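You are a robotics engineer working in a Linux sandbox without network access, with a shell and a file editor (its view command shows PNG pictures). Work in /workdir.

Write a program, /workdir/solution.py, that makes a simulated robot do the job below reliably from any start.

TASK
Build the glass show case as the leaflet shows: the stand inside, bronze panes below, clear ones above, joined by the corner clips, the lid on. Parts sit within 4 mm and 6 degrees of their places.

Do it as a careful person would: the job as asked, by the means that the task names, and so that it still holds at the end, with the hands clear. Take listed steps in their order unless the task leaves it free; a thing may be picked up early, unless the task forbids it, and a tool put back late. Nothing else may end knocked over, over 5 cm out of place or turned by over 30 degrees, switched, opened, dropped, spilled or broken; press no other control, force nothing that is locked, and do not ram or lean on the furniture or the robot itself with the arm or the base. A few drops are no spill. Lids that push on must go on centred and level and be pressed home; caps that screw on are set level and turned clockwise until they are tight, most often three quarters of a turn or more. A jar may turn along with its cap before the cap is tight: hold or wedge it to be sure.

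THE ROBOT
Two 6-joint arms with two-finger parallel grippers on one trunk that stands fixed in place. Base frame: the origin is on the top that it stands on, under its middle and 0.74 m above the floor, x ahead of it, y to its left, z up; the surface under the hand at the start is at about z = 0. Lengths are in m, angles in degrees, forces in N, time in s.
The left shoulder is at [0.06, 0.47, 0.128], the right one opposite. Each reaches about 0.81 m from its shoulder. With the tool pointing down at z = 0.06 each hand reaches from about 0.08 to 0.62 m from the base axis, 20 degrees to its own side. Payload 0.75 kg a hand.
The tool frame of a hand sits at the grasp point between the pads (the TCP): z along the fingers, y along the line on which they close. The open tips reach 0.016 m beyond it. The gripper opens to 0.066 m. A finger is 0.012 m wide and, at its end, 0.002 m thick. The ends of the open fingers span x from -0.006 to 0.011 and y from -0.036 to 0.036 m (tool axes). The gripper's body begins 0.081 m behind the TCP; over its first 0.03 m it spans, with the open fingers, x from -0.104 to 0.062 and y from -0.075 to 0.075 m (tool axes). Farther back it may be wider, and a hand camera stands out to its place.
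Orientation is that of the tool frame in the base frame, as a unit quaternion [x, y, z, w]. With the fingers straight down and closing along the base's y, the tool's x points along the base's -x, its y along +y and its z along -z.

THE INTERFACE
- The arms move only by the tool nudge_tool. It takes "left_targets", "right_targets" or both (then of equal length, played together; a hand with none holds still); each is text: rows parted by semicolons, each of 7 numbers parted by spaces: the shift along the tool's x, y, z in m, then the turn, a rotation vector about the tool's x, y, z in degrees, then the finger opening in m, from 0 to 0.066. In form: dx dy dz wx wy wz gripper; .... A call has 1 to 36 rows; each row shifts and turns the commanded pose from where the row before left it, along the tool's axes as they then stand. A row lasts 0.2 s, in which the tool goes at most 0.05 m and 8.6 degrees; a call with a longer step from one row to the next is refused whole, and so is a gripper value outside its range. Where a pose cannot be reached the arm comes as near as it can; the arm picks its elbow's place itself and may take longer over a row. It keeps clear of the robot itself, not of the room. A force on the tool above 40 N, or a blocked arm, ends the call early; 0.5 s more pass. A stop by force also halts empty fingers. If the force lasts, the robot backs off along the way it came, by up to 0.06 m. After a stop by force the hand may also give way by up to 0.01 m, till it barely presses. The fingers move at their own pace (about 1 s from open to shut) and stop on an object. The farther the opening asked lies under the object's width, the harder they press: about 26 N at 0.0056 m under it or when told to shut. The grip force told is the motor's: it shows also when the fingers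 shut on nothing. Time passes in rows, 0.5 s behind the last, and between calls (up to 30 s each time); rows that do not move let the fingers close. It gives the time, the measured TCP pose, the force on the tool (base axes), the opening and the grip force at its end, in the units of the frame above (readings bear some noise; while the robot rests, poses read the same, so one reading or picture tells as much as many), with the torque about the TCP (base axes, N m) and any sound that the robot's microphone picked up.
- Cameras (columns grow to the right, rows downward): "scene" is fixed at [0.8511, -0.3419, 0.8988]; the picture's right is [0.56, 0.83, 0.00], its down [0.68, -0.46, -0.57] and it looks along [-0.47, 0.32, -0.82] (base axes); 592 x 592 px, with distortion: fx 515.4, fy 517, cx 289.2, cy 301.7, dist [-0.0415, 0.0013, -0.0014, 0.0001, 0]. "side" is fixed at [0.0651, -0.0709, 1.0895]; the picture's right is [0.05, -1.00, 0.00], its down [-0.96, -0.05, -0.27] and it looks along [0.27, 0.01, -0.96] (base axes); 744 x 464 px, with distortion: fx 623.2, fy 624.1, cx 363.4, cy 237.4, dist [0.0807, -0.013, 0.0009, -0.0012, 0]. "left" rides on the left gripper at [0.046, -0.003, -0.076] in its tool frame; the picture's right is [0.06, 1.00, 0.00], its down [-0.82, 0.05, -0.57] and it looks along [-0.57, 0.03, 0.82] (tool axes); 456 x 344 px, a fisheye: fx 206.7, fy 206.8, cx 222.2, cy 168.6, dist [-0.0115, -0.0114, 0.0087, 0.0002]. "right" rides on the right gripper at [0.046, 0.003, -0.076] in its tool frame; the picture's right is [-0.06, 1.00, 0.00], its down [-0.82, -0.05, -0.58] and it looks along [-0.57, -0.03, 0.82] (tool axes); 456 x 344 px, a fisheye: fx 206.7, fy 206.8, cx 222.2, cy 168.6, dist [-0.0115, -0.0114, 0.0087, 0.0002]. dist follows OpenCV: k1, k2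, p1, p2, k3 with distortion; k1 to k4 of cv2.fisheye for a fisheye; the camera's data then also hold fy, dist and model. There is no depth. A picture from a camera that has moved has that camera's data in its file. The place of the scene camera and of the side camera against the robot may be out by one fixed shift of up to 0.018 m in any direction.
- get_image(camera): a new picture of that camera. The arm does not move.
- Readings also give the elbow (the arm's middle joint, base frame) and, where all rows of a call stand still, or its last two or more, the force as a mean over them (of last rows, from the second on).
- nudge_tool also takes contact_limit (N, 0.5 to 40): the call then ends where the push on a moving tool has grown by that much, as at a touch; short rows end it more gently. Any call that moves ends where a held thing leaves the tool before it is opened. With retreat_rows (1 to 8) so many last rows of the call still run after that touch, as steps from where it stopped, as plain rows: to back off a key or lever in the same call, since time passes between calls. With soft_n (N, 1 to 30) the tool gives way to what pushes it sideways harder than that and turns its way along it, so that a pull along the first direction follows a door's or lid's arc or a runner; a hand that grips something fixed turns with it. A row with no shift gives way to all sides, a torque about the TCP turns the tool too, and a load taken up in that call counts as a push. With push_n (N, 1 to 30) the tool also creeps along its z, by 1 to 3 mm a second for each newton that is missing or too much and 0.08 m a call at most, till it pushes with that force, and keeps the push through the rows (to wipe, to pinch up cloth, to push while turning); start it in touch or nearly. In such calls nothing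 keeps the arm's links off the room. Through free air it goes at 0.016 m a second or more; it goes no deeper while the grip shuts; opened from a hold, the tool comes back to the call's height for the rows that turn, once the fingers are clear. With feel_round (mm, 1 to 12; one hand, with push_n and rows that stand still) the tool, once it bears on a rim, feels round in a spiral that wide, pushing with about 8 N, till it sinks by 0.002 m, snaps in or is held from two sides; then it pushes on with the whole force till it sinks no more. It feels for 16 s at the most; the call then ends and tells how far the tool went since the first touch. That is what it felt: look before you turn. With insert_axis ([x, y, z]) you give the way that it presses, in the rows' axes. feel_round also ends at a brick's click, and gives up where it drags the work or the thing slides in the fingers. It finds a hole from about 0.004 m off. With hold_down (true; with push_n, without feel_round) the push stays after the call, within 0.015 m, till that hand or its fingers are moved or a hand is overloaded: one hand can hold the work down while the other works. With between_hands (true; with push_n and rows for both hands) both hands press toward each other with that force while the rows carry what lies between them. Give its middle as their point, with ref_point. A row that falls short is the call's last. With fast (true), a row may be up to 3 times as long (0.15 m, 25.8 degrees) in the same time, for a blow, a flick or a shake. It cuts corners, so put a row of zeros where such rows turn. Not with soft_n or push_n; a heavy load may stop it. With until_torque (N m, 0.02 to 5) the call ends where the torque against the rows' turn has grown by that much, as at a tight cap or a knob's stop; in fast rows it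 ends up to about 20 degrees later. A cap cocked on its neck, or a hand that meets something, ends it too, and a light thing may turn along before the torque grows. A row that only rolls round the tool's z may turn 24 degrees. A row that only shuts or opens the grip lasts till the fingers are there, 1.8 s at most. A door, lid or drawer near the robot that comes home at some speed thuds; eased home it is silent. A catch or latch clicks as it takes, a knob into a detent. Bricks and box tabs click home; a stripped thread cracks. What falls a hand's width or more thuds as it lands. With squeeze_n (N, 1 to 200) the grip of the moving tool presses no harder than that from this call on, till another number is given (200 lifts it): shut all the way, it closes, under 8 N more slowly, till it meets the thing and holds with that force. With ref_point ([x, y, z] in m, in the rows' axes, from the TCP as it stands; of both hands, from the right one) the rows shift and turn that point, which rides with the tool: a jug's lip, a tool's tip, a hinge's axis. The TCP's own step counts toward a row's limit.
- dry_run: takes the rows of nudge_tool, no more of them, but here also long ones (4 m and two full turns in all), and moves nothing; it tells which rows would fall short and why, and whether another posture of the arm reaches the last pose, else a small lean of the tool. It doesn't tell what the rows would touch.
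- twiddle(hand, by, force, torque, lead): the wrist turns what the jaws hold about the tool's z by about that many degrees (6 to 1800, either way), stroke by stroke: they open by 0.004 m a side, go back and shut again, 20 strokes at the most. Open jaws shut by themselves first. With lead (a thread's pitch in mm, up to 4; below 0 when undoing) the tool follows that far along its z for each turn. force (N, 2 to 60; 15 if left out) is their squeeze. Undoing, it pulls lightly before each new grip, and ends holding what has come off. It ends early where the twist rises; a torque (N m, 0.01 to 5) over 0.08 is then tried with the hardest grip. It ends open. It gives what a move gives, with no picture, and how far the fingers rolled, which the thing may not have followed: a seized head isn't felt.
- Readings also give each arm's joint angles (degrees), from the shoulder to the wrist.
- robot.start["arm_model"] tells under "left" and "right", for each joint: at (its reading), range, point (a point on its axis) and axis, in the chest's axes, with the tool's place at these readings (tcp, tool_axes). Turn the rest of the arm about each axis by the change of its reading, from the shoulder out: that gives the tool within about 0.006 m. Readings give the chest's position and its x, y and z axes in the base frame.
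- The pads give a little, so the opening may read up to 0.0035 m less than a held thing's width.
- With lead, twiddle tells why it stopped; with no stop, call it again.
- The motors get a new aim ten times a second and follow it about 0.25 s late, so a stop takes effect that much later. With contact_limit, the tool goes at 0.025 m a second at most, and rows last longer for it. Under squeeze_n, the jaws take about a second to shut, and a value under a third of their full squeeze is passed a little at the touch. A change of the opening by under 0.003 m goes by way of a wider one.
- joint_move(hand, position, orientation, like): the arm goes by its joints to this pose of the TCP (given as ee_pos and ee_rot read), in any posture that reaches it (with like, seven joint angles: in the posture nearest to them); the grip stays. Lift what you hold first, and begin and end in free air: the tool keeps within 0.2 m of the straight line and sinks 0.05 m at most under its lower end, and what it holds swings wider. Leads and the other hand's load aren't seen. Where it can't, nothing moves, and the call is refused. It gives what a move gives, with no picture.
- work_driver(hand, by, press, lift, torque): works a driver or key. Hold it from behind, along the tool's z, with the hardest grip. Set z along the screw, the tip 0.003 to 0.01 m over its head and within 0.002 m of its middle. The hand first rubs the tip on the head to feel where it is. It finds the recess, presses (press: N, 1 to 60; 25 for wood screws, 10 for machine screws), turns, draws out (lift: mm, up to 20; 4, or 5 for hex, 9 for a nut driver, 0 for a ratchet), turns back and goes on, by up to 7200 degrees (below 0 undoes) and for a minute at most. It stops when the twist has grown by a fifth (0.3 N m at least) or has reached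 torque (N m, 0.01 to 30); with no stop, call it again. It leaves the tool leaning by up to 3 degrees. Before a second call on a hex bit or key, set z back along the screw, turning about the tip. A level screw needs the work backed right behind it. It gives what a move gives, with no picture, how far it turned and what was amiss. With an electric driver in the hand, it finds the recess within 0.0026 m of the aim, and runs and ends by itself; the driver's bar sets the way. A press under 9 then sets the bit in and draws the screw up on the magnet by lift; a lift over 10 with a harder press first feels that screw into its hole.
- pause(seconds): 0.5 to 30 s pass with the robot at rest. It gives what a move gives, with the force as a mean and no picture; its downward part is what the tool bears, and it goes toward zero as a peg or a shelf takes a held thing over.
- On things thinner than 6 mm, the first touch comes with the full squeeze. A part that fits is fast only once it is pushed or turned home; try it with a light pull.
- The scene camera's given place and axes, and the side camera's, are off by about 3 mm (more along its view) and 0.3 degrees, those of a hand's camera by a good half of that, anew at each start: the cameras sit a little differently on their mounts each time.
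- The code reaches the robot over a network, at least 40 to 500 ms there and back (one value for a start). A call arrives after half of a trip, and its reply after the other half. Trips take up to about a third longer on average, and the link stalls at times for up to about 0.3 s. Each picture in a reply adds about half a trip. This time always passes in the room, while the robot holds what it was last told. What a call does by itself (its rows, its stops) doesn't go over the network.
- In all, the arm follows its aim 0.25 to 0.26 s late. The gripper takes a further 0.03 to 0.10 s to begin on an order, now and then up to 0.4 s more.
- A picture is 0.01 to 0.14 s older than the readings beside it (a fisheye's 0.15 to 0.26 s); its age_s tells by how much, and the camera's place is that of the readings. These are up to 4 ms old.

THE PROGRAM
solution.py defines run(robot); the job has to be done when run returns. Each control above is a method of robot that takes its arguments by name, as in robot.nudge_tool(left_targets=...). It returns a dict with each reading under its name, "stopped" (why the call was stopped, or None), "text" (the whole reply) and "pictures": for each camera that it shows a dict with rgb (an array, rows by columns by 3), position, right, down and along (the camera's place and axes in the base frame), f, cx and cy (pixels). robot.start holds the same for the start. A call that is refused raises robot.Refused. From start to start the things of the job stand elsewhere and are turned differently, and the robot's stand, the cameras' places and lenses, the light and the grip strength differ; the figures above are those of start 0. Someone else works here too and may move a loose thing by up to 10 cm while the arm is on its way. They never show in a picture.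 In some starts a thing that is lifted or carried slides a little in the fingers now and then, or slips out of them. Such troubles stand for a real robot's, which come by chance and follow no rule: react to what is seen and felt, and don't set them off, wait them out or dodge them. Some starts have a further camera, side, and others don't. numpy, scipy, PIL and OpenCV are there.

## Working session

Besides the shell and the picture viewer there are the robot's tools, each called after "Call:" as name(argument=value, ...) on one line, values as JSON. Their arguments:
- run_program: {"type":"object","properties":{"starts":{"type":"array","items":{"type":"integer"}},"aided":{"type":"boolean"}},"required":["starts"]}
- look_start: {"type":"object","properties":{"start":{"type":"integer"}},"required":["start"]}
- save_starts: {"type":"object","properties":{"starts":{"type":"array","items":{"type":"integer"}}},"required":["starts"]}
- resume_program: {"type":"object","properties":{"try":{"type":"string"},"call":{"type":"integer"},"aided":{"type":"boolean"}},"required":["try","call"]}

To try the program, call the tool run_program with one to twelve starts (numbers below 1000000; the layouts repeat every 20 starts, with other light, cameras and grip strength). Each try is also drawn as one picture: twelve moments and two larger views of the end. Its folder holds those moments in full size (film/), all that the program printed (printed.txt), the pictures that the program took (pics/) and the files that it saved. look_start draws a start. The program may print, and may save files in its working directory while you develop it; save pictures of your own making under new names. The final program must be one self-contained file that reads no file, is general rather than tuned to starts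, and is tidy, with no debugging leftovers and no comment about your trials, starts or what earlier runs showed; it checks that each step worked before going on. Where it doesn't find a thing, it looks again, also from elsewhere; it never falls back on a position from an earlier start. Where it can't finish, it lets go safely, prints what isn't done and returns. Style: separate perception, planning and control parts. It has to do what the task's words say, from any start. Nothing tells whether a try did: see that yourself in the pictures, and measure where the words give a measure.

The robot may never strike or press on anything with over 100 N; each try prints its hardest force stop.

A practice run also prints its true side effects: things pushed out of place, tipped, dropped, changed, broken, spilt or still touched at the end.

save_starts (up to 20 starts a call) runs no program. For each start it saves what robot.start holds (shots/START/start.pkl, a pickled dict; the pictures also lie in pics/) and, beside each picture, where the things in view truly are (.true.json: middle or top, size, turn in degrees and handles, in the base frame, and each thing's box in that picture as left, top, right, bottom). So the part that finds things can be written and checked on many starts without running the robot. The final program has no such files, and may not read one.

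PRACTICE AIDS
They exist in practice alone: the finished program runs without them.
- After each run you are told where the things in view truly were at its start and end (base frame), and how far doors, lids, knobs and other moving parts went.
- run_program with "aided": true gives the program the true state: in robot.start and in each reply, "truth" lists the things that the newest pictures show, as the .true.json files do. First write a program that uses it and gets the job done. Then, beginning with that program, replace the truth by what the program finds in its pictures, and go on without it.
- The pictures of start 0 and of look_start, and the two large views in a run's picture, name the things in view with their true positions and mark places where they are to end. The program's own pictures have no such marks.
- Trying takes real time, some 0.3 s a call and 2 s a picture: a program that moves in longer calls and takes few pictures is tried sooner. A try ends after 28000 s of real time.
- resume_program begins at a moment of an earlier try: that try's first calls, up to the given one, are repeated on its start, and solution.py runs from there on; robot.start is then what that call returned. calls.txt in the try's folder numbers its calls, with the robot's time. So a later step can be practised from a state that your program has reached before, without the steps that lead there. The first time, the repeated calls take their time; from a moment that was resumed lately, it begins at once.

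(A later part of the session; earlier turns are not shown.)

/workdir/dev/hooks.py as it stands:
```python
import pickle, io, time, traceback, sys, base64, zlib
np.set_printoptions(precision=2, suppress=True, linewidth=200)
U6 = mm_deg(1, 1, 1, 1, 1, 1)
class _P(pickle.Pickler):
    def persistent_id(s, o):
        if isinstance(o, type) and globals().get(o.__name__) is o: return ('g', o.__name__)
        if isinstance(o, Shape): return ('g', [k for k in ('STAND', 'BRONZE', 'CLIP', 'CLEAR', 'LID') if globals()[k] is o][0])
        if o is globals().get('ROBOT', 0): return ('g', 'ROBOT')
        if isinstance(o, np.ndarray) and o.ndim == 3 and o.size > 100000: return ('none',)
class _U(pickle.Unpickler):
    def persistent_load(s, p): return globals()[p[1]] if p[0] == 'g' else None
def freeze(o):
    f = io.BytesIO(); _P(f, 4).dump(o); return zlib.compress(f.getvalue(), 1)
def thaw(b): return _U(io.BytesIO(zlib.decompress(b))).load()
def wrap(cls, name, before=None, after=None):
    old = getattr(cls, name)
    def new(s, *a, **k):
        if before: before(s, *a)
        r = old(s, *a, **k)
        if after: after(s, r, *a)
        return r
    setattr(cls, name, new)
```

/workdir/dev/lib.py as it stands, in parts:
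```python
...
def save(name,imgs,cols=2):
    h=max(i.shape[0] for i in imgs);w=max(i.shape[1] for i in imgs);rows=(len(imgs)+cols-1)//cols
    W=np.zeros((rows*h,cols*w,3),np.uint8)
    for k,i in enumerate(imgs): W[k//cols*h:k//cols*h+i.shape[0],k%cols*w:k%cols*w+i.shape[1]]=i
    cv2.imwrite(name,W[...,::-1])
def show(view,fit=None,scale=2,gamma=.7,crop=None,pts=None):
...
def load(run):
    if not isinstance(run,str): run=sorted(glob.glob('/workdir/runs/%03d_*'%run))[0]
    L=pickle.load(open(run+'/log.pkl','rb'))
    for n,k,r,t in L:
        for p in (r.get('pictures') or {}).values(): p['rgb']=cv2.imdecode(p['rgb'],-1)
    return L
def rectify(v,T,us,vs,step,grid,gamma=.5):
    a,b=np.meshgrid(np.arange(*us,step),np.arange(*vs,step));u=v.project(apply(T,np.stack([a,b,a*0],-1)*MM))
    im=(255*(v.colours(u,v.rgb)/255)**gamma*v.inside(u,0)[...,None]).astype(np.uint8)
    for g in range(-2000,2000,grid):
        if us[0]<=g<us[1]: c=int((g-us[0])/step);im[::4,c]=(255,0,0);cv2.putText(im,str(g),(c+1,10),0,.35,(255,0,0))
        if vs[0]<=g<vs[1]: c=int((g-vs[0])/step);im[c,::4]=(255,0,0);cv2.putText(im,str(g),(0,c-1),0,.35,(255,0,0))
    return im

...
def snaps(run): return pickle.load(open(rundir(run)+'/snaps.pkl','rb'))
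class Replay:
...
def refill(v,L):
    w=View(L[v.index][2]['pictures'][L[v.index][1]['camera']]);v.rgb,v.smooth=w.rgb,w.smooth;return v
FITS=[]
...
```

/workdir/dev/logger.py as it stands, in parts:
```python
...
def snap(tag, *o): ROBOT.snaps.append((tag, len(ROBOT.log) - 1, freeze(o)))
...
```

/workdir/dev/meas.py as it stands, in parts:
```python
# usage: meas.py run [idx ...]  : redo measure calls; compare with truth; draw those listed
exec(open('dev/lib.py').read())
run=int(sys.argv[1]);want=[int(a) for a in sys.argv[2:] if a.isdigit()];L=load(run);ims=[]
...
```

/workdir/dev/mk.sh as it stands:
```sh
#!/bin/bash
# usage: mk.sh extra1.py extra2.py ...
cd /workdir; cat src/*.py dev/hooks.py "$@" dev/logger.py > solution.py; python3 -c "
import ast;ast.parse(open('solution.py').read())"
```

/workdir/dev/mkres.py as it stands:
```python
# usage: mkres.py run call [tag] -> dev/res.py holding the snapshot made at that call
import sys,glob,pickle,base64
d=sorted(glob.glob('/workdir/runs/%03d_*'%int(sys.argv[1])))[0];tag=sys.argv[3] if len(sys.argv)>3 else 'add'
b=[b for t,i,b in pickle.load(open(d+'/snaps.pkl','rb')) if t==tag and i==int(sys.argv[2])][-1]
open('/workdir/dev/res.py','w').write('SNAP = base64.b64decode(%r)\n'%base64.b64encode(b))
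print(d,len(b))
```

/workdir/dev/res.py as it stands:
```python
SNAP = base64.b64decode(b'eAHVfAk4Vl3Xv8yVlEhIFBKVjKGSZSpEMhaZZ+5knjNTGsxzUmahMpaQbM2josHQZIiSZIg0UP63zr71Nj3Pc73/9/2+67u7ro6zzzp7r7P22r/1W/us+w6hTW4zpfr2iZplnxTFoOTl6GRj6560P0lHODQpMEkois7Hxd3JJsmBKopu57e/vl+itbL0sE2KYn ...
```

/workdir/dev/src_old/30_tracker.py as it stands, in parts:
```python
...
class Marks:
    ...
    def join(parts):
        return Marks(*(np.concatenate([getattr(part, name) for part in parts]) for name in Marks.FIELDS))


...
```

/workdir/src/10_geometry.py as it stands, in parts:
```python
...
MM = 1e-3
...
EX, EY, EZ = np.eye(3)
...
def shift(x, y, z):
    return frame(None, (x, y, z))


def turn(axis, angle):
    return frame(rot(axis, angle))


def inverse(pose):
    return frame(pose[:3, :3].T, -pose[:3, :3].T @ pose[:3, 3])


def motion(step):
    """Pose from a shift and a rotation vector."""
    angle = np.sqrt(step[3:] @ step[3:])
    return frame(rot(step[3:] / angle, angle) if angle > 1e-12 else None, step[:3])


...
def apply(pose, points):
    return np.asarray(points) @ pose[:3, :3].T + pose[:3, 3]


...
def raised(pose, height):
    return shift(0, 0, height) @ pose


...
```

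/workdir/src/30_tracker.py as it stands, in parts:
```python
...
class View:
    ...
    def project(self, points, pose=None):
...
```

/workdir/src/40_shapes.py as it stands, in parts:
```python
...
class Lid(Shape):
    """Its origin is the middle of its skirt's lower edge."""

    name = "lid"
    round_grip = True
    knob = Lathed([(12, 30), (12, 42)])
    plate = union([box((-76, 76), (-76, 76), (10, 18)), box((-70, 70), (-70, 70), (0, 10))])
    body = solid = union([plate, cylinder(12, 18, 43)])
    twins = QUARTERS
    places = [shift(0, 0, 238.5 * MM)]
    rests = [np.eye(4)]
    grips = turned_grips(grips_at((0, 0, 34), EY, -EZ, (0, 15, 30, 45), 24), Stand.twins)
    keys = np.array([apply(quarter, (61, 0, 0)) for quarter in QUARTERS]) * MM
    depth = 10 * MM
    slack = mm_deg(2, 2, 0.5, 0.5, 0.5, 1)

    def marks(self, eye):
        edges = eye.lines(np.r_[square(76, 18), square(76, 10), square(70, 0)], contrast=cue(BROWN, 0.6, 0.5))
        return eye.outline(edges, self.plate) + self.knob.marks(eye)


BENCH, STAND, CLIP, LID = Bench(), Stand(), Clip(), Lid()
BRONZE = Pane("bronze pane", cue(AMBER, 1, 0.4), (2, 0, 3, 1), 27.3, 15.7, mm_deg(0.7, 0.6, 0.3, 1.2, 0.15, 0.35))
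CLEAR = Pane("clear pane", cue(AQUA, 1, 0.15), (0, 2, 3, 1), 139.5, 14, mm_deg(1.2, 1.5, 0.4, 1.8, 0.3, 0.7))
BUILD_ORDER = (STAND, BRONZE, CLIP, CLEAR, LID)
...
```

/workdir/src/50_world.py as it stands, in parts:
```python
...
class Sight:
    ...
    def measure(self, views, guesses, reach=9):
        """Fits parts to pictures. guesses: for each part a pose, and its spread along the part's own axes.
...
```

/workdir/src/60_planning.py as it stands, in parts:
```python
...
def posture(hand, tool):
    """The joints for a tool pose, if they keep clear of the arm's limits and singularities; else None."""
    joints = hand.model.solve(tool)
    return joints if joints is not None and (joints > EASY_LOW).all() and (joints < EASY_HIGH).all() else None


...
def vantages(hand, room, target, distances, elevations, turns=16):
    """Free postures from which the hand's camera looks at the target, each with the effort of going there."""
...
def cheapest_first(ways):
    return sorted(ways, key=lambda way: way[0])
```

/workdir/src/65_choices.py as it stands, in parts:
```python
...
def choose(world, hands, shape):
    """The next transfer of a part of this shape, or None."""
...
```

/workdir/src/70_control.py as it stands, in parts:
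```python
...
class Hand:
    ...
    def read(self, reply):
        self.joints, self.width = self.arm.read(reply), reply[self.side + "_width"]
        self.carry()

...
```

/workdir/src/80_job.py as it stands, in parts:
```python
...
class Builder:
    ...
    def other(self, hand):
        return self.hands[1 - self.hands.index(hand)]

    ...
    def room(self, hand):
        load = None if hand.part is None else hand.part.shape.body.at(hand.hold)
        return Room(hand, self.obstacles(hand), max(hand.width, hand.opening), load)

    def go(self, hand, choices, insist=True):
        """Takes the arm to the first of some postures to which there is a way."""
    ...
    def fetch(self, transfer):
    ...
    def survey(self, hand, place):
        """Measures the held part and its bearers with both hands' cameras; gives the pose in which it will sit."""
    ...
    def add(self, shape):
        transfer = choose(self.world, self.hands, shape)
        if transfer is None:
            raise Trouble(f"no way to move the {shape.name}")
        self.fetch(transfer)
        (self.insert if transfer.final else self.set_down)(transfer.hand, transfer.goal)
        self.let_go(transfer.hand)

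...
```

View /workdir/v/a.png

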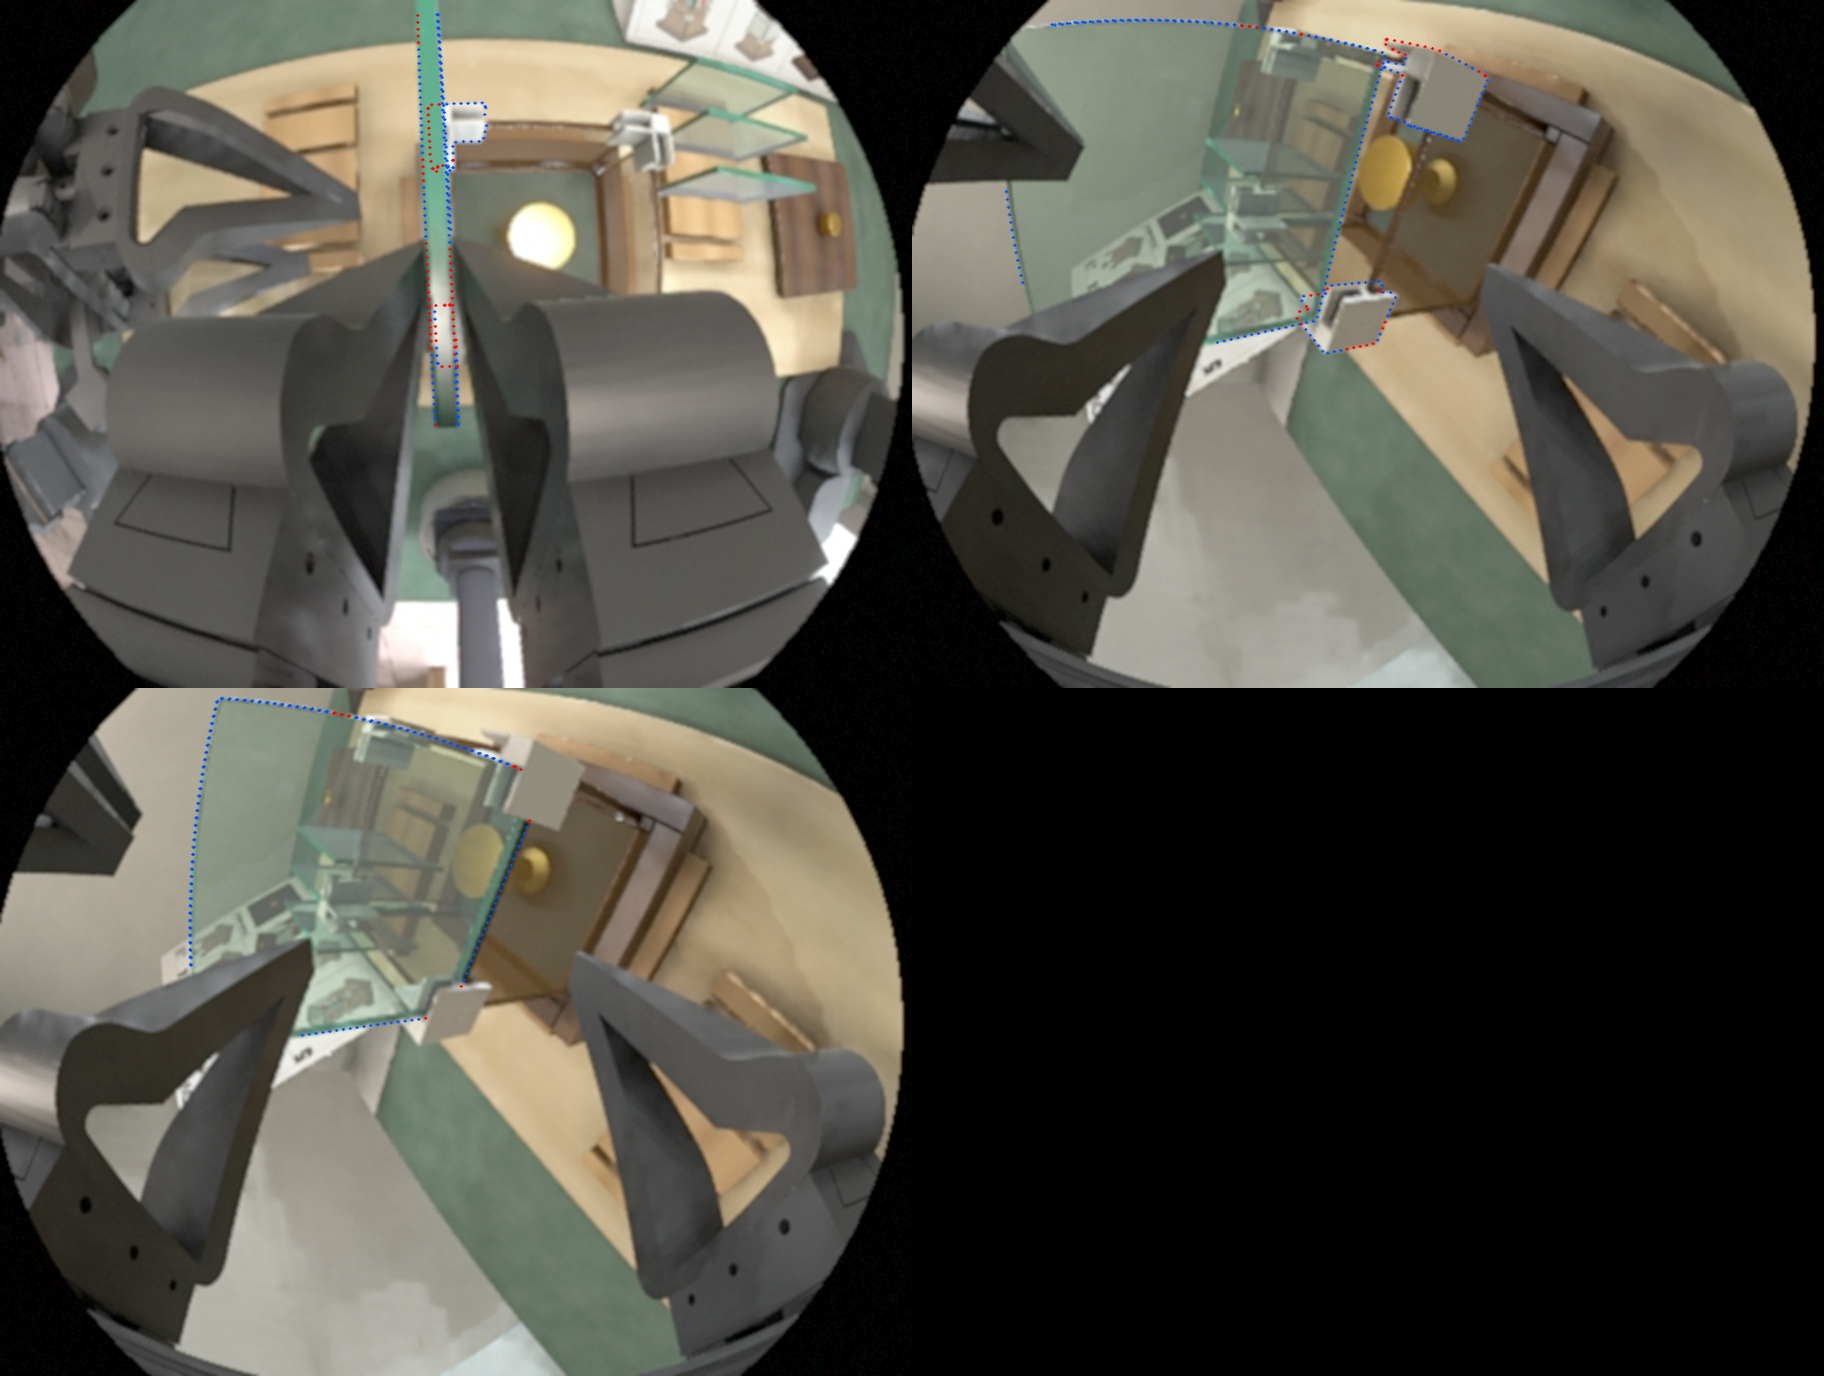

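```bash
cd /workdir; sed -i 's/1), 139.5, 14,/1), 139, 14.5,/; s/238.5 \* MM/238 * MM/' src/40_shapes.py; python3 dev/mkres.py 14 113 added; cat > dev/x5.py <<'E'
def run(robot):
    B=thaw(SNAP)[0]
    for shape in (CLEAR,CLEAR,CLEAR): B.add(shape)
    t=choose(B.world,B.hands,LID);B.fetch(t);hand=t.hand;snap('lifted',B,t)
    pose=raised(t.goal,.06);B.go(hand,[posture(hand,pose@inverse(hand.hold))])
    w=B.other(hand)
    for el,d in((-25,(.17,.2)),(0,(.17,.2))):
        ways=cheapest_first(vantages(w,B.room(w),pose[:3,3],d,(el,)))
        if ways: B.go(w,[j for _,j in ways]);B.survey(hand,t.goal)
    snap('held',B,t)
E
dev/mk.sh dev/res.py dev/x5.py
```

```text
/workdir/runs/014_start3 14902
```

Call:
resume_program(try="014_start3", call=274, aided=true)

```text
start 3: the program ran to its end; ended at 802 s after 102 calls; force stops 0; side effects: case lid is still touched; picture: runs/015_start3/film.png
truly, at the start (base frame, m): display stand middle [0.418, 0.312, 0.049], turned 71.0 degrees; case lid middle [0.288, -0.396, 0.037], turned -175.0 degrees; bronze pane middle [0.26, 0.125, 0.07], turned -90.0 degrees; clear pane middle [0.26, -0.225, 0.07], turned -90.0 degrees; corner clip middle [0.233, 0.305, 0.031], turned 56.0 degrees; bronze pane middle [0.302, 0.125, 0.07], turned -90.0 degrees; clear pane middle [0.302, -0.225, 0.07], turned -90.0 degrees; corner clip middle [0.169, 0.299, 0.031], turned -132.0 degrees; bronze pane middle [0.344, 0.125, 0.07], turned -90.0 degrees; clear pane middle [0.344, -0.225, 0.07], turned -90.0 degrees; corner clip middle [0.312, 0.304, 0.031], turned 68.0 degrees; bronze pane middle [0.386, 0.125, 0.07], turned -90.0 degrees; clear pane middle [0.386, -0.225, 0.07], turned -90.0 degrees; corner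 clip middle [0.335, 0.245, 0.031], turned -180.0 degrees; case plinth middle [0.255, -0.05, 0.029], turned -90.0 degrees; show case job board middle [0.285, -0.05, 0.016], turned -90.0 degrees
truly, at the end (base frame, m): display stand middle [0.255, -0.049, 0.061], turned 41.0 degrees; case lid middle [0.255, -0.048, 0.317], turned 0.0 degrees; bronze pane middle [0.255, -0.111, 0.082], turned -180.0 degrees; clear pane middle [0.255, 0.014, 0.194], turned -180.0 degrees; corner clip middle [0.202, 0.005, 0.138], turned 90.0 degrees; bronze pane middle [0.255, 0.013, 0.082], turned -180.0 degrees; clear pane middle [0.317, -0.05, 0.192], turned -91.0 degrees; corner clip middle [0.342, -0.153, 0.023], turned 179.0 degrees; bronze pane middle [0.317, -0.05, 0.082], turned -90.0 degrees; clear pane middle [0.256, -0.111, 0.192], turned -1.0 degrees; corner clip middle [0.309, 0.005, 0.138], turned 0.0 degrees; bronze pane middle [0.194, -0.049, 0.082], turned -90.0 degrees; clear pane middle [0.194, -0.047, 0.193], turned 90.0 degrees; corner clip middle [0.202, -0.102, 0.137], turned 180.0 degrees; case plinth middle [0.255, -0.05, 0.029], turned -90.0 degrees; show case job board middle [0.285, -0.05, 0.016], turned -90.0 degrees
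calls 102 real 396 in calls 357
```

```bash
cd /workdir; cat runs/015*/trace.txt | grep -v "meas bronze" | cut -c1-130 | head -75; cat > dev/truth.py <<'E'
# usage: truth.py run name : print changes of true poses of things
exec(open('dev/lib.py').read())
L=load(int(sys.argv[1]));seen=set()
pl=[t for l in L for t in (l[2].get('truth') or []) if t['name']=='case plinth'][0]['centre']
for i,l in enumerate(L):
    o=[]
    for t in l[2].get('truth') or []:
        k=(t['name'],tuple((np.subtract(t['centre'],(*pl[:2],0))/MM).round().astype(int).tolist()),int(t['yaw']),int(t['tilt']))
        if k not in seen and any(a in k[0] for a in sys.argv[2:]): seen.add(k);o.append('%s %s y%d t%d'%((k[0].split()[-1],)+k[1:]))
    if o: print(i,'; '.join(o))
E
python3 dev/truth.py 15 clip
```

```text
0 FETCH clear pane right from 89.0 -175.0 15.0 rest - to -0.0 -61.0 139.0 final cost 0.1 lean 0 t 1
2    moved r 43 off 0.8 -0.1 1.4 0.1 -0.2 0.3 
3    meas clear pane sup 0.66 n 46 d 0.1 0.1 0.0 0.0 0.0 -0.0
4    moved r 7 off 1.0 0.1 0.8 -0.0 -0.1 0.0 
6    moved r 5 off 1.5 1.5 0.0 0.0 -0.2 -0.2 
6 insert
7    moved r 18 off 0.2 1.4 -0.3 0.1 -0.1 -0.1 
8    moved r 4 off -0.0 0.4 0.9 0.1 -0.3 0.0 
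9    moved l 15 off -0.2 -0.8 -0.3 -0.1 -0.1 0.1 
9   watcher at 88.2 206.3 121.0
11    meas clear pane sup 0.65 n 135 d 0.5 0.6 0.1 0.3 -0.7 -0.2
11    meas clip sup 0.30 n 62 d -2.3 -0.1 0.0 0.1 0.1 0.2
11    meas clip sup 0.39 n 81 d 0.0 -0.2 0.3 -0.1 -0.7 0.6
11   survey keys -2.5 -1.0 31.6 | -2.7 0.6 24.8 rot 0.2 3.6 0.9 seat 0.0 -1.3 0.2 0.0 0.1 -1.1 w 4.3
12    moved r 1 off -0.3 0.1 0.2 0.3 -0.1 0.2 
13    lined -0.1 -0.5 0.2 | -0.1 -0.5 -0.2 rot 0.8 -0.2 0.1
15    meas clear pane sup 0.64 n 139 d 0.3 0.5 -0.0 0.3 -0.0 -0.2
15    meas clip sup 0.27 n 68 d -2.3 -0.0 -0.0 0.2 0.1 0.2
15    meas clip sup 0.38 n 82 d 0.1 -0.1 0.2 0.1 -0.6 0.3
15   survey keys -2.4 0.1 29.5 | -2.7 0.0 21.5 rot -0.2 4.2 -0.0 seat 0.1 -1.2 0.1 0.0 0.1 -1.1 w 4.3
15    lined -0.0 -0.5 0.1 | 0.0 -0.4 -0.2 rot 0.7 -0.2 0.0
16    stroked, above aim by 0.9 at 3.6 -61.3 153.3
17    moved r 7 off 0.1 1.0 1.4 0.2 -0.3 0.3 contact
18    moved r 4 off 1.5 1.2 1.8 0.3 -0.2 0.2 contact
20    meas clear pane sup 0.61 n 142 d 0.3 0.5 -0.3 0.3 0.1 0.0
20    meas clip sup 0.31 n 52 d -0.3 -0.4 -0.0 0.2 -0.2 -0.2
20    meas clip sup 0.36 n 81 d -0.2 0.8 0.2 -0.1 -0.1 0.3
20   survey keys -1.5 -0.4 -0.8 | -1.5 -0.8 -1.2 rot -0.3 0.2 -0.2 seat 0.1 0.3 0.1 0.0 0.1 -0.5 w 4.3
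20   ENTERED
20 let_go
22    moved r 6 off 0.2 0.8 1.1 0.4 -0.1 0.0 
23    meas clear pane sup 0.47 n 58 d -0.2 -1.0 -0.3 -0.0 -0.6 0.1
23 FETCH clear pane right from 47.0 -175.0 15.0 rest - to 61.0 -0.0 139.0 final cost 0.1 lean 15 t 82
24    moved r 18 off -0.1 -0.3 1.0 0.2 -0.0 0.1 
25    meas clear pane sup 0.61 n 66 d -0.1 -0.4 0.1 -0.2 -0.0 -0.4
26    moved r 7 off 0.1 0.9 0.7 0.2 -0.0 0.1 
28    moved r 5 off 0.8 0.4 -0.9 -0.2 -0.1 -0.4 
28 insert
29    moved r 15 off 0.2 0.6 -0.9 0.3 -0.1 0.1 
30    moved r 4 off -0.6 0.3 0.3 0.0 -0.3 0.3 
31    moved l 22 off -0.8 -1.0 -1.4 -0.0 -0.1 -0.3 
31   watcher at 111.1 107.9 43.7
33    meas clear pane sup 0.50 n 146 d -1.1 0.5 0.5 0.3 0.2 -0.2
33    meas clip sup 0.09 n 55 d 1.1 1.1 -0.2 -0.4 0.0 -0.0
33    meas clip sup 0.40 n 107 d 0.3 0.4 0.0 -0.7 -0.3 0.1
33   survey keys -4.4 -0.0 33.6 | -4.7 1.0 25.6 rot -0.2 4.2 0.6 seat -0.7 0.3 -0.1 0.0 -0.0 -0.4 w 4.5
34    moved r 2 off -0.4 0.3 -0.4 -0.1 -0.1 -0.2 
34    lined 0.2 -0.6 -0.6 | -0.0 -0.4 0.9 rot 0.8 -0.4 0.2
36    meas clear pane sup 0.51 n 148 d 0.2 0.6 0.8 0.3 -0.2 -0.1
36    meas clip sup 0.11 n 57 d 1.6 1.9 -0.2 -0.7 0.1 0.2
36    meas clip sup 0.39 n 108 d 0.2 0.3 0.0 -0.5 -0.3 0.3
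36   survey keys -3.0 -0.3 29.7 | -3.3 0.3 22.3 rot -0.0 3.9 0.3 seat -1.0 0.7 -0.2 0.0 -0.0 -0.9 w 4.5
39    lined -0.1 -0.9 -0.5 | -0.0 -0.8 0.1 rot 0.3 -0.9 0.0
40    stroked, above aim by -1.6 at 60.9 -1.1 150.6
41    moved r 6 off 0.5 0.6 -2.9 -0.3 -0.1 -0.2 contact
42    moved r 3 off 0.1 0.8 4.0 0.6 -0.3 0.0 contact
44    meas clear pane sup 0.52 n 144 d 0.9 0.3 0.1 0.2 -0.5 -0.2
44    meas clip sup 0.08 n 60 d 0.8 0.6 -0.1 -0.2 0.1 0.1
44    meas clip sup 0.39 n 116 d -0.7 -2.2 0.2 -0.1 0.1 -0.1
44   survey keys 1.0 0.3 0.7 | 1.0 -0.3 2.6 rot -0.4 -1.0 -0.3 seat 0.0 1.5 0.0 0.1 -0.0 -0.6 w 4.5
44   FAILED
45    moved r 8 off 0.0 1.0 -2.5 -0.3 0.0 0.1 
47    meas clear pane sup 0.50 n 148 d 1.0 0.5 -1.4 0.2 -0.1 -0.2
47    meas clip sup 0.04 n 60 d -0.5 -0.1 0.2 0.3 0.1 0.0
47    meas clip sup 0.38 n 112 d -1.1 -1.9 -0.1 0.2 -0.3 0.5
47   survey keys 3.6 2.1 17.7 | 3.4 1.9 25.0 rot -0.0 -3.8 -0.1 seat 0.6 0.7 0.0 -0.1 0.0 -0.6 w 4.5
48    moved r 2 off 0.2 1.6 -1.4 0.1 -0.3 0.2 
51    lined -0.4 0.3 -0.5 | -0.2 0.3 0.5 rot 0.5 -0.8 -0.2
53    meas clear pane sup 0.52 n 141 d 0.3 0.3 -0.9 0.0 0.0 -0.1
53    meas clip sup 0.05 n 58 d 0.8 1.5 -0.0 0.1 -0.1 0.1
53    meas clip sup 0.41 n 121 d -1.2 -1.7 0.0 0.4 0.1 0.1
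53   survey keys 1.7 -1.9 19.7 | 1.4 -0.1 27.1 rot 0.3 -3.9 1.0 seat -0.1 1.2 0.0 0.0 -0.0 -1.4 w 4.5
56    lined -0.2 -0.5 -0.6 | -0.5 -0.5 0.3 rot 0.4 -0.9 0.1
57    stroked, above aim by -1.7 at 61.9 5.3 150.6
58    moved r 8 off 0.1 1.7 -1.1 0.3 -0.2 0.0 contact
0 clip (-53, 53, 138) y90 t0; clip (87, -103, 23) y179 t90; clip (52, 53, 138) y0 t0; clip (-52, -52, 138) y-180 t0
16 clip (-52, -51, 138) y-179 t0
17 clip (-53, -51, 138) y-180 t0
18 clip (-53, -51, 137) y-180 t0
20 clip (-53, -51, 137) y180 t1
21 clip (-53, -52, 138) y-180 t0
22 clip (-53, -52, 137) y-180 t0
28 clip (-53, -52, 137) y180 t0
40 clip (54, 53, 138) y0 t0
41 clip (-53, 56, 138) y90 t2; clip (53, 56, 138) y0 t2
42 clip (53, 56, 137) y0 t0
45 clip (-53, 56, 138) y90 t3; clip (54, 56, 138) y0 t4
57 clip (54, 56, 138) y0 t3
58 clip (-53, 55, 138) y90 t2; clip (54, 55, 138) y0 t2
59 clip (-53, 57, 138) y90 t2; clip (54, 57, 137) y0 t0
62 clip (54, 55, 138) y0 t0
68 clip (-53, 55, 138) y90 t1
83 clip (-53, 55, 138) y90 t0
84 clip (-53, 55, 137) y90 t0
```

```bash
cd /workdir; tail -12 runs/015*/trace.txt | cut -c1-140; ls runs/015*/film; python3 dev/meas.py 15 $(grep "meas lid" runs/015*/trace.txt | cut -d' ' -f1 | sed -n '2p;3p')
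```

```text
99    meas clear pane sup 0.55 n 32 d 0.8 1.0 -0.2 -0.4 0.0 0.2
99    meas clear pane sup 0.61 n 32 d -1.7 0.4 0.2 0.4 -0.1 -0.5
99    meas clear pane sup 0.25 n 24 d -1.0 -0.1 -0.1 0.5 -0.1 -0.2
99   survey keys 0.6 -0.6 58.9 | 0.2 -1.0 57.4 | 0.6 -1.4 56.5 | 1.0 -1.0 58.0 rot -0.3 -1.1 0.4 seat 0.1 1.2 -0.1 -0.0 0.1 -0.4 w 24.7
100    moved l 18 off -0.4 -1.2 1.2 -0.5 0.1 0.0 
101   unlocated right
102    meas lid sup 0.74 n 256 d 0.9 0.2 0.0 0.3 -0.9 0.2
102    meas clear pane sup 0.56 n 36 d 1.1 -0.1 -0.1 0.5 -0.1 -0.4
102    meas clear pane sup 0.76 n 41 d -0.7 3.5 -0.3 0.9 -0.0 -0.2
102    meas clear pane sup 0.34 n 6 d -0.0 -0.2 -0.0 0.5 0.0 -0.0
102    meas clear pane sup 0.50 n 32 d -0.6 -1.4 -0.2 0.2 -0.2 -0.0
102   survey keys 0.5 -1.4 58.4 | 0.8 -1.1 57.5 | 0.5 -0.8 56.6 | 0.2 -1.1 57.4 rot 0.0 -0.8 -0.3 seat -0.0 1.8 -0.1 -0.0 0.0 0.5 w 24.7
00_324s.png
01_343s.png
02_393s.png
03_417s.png
04_471s.png
05_496s.png
06_560s.png
07_591s.png
08_655s.png
09_690s.png
10_770s.png
11_802s.png
99 lid 0.63/246 err [ 0.4 -0.6  0.1] tilt 1.1/1 | clear pane 0.24/26 err [-0.8 -0.6  1.3] tilt 0.1/2 | clear pane 0.55/32 err [ 0.8 -1.6 -0.2] tilt 0.4/0 | clear pane 0.61/32 err [ 0.  -1.3  0.7] tilt 0.4/0 | clear pane 0.25/24 err [0.1 0.5 1.4] tilt 0.5/2
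102 lid 0.74/256 err [ 0.1 -1.3 -0.2] tilt 0.8/1 | clear pane 0.56/36 err [-0.5  1.   1.4] tilt 0.5/2 | clear pane 0.76/41 err [-0.7 -0.3 -0.3] tilt 0.9/0 | clear pane 0.34/6 err [-0.6 -3.   0.5] tilt 0.5/0 | clear pane 0.50/32 err [-0.2  1.6  1.3] tilt 0.3/2
```

View /workdir/runs/015_start3/film.png

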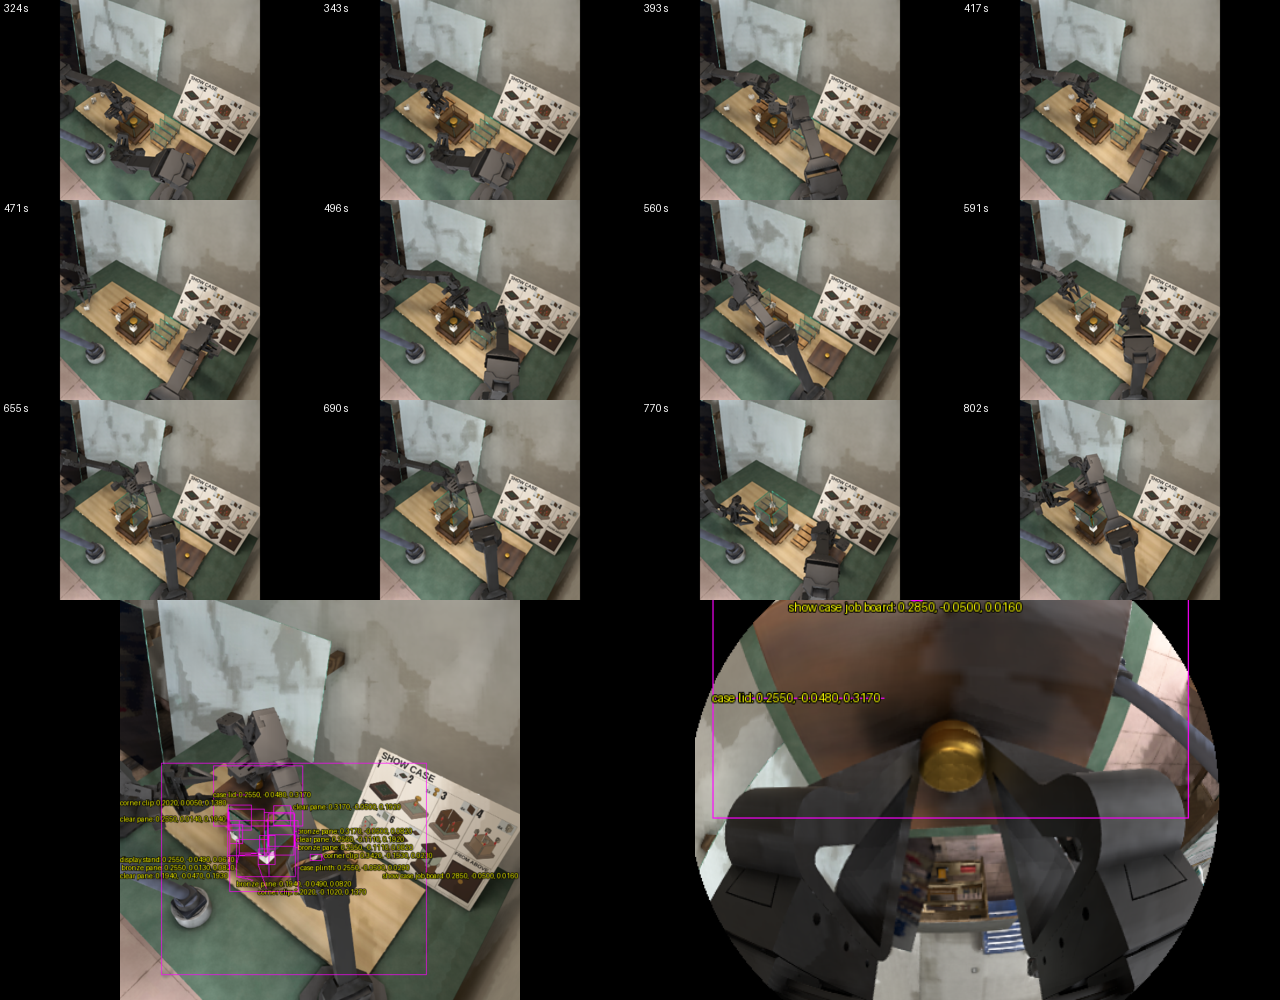

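View /workdir/v/a.png

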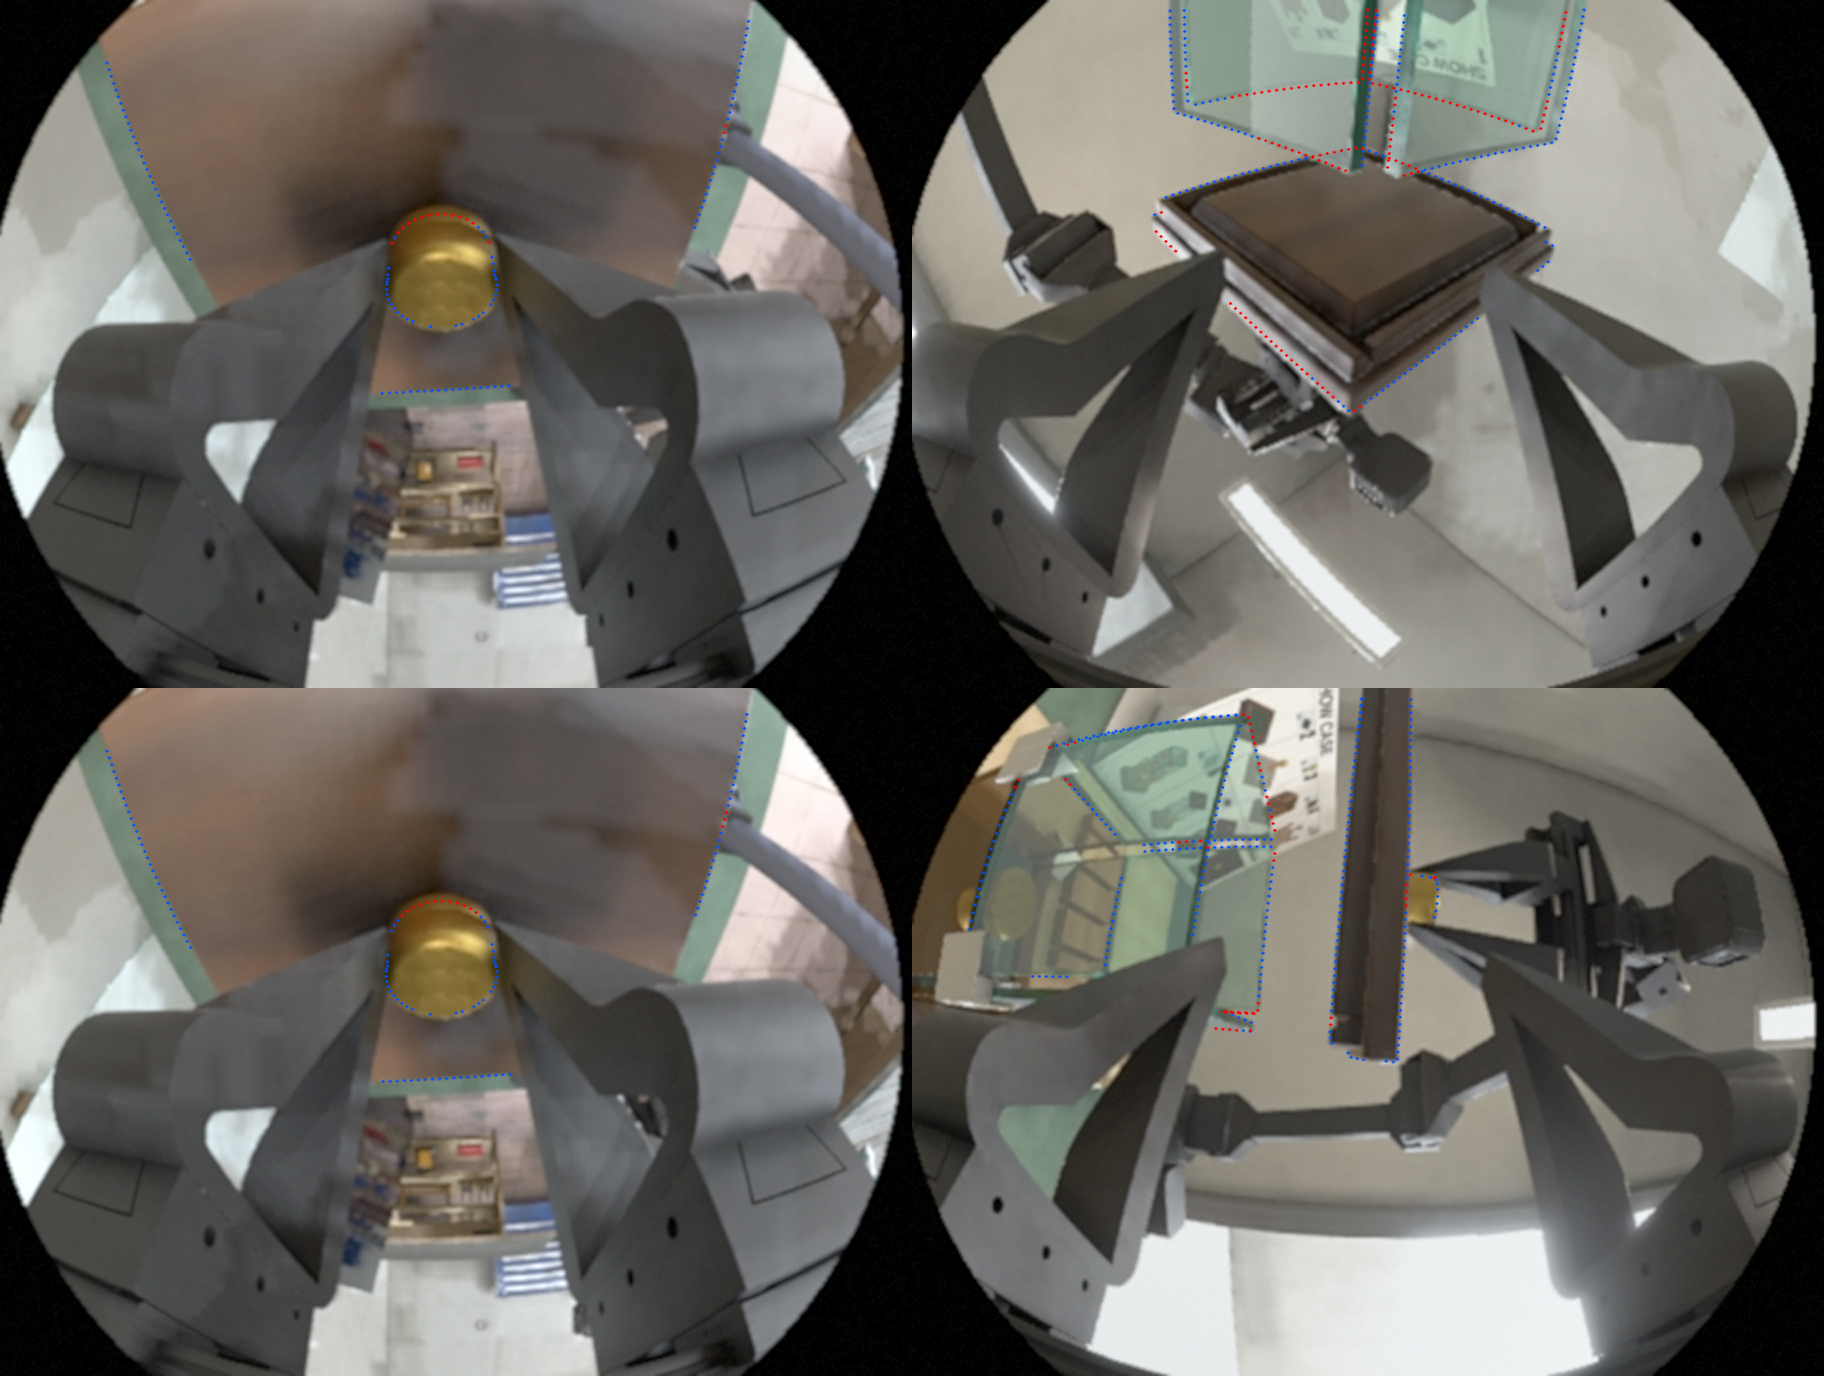

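```bash
cd /workdir; cat > dev/t.py <<'E'
exec(open('dev/lib.py').read())
L=load(15);ims=[]
for tag,i,b in snaps(15):
    if tag=='measure' and i in (99,102):
        ROBOT=Replay(L,i);S,views,guesses,*rest=thaw(b)
        for v in views: refill(v,L)
        r=S.measure(views,guesses,*rest);p=list(r.values())[0].pose;v=views[1];v.pose=v.pose@motion(v.spread@FITS[-1].x[6:12])
        print(apply(inverse(p),v.pose[:3,3])/MM)
        if i==99:
            ims.append(rectify(v,p,(-90,90),(-90,90),.2,10,.45))
            u=v.project(apply(p,[(0,0,0)]))[0];ims.append(show(v,None,4.2,.45,crop=(u[0]-107,u[1]-80,u[0]+107,u[1]+100)))
        else:
            ims.append(rectify(v,p@turn(EX,np.pi/2),(-90,90),(-20,60),.2,10,.45))
            v=views[0];ims.append(rectify(v,p@shift(0,0,.043),(-30,30),(-30,30),.15,10,.6))
save('v/a.png',ims,2)
E
python3 dev/t.py
```

```text
[-132.96  124.36  -80.08]
[-74.89 182.62   1.75]
```

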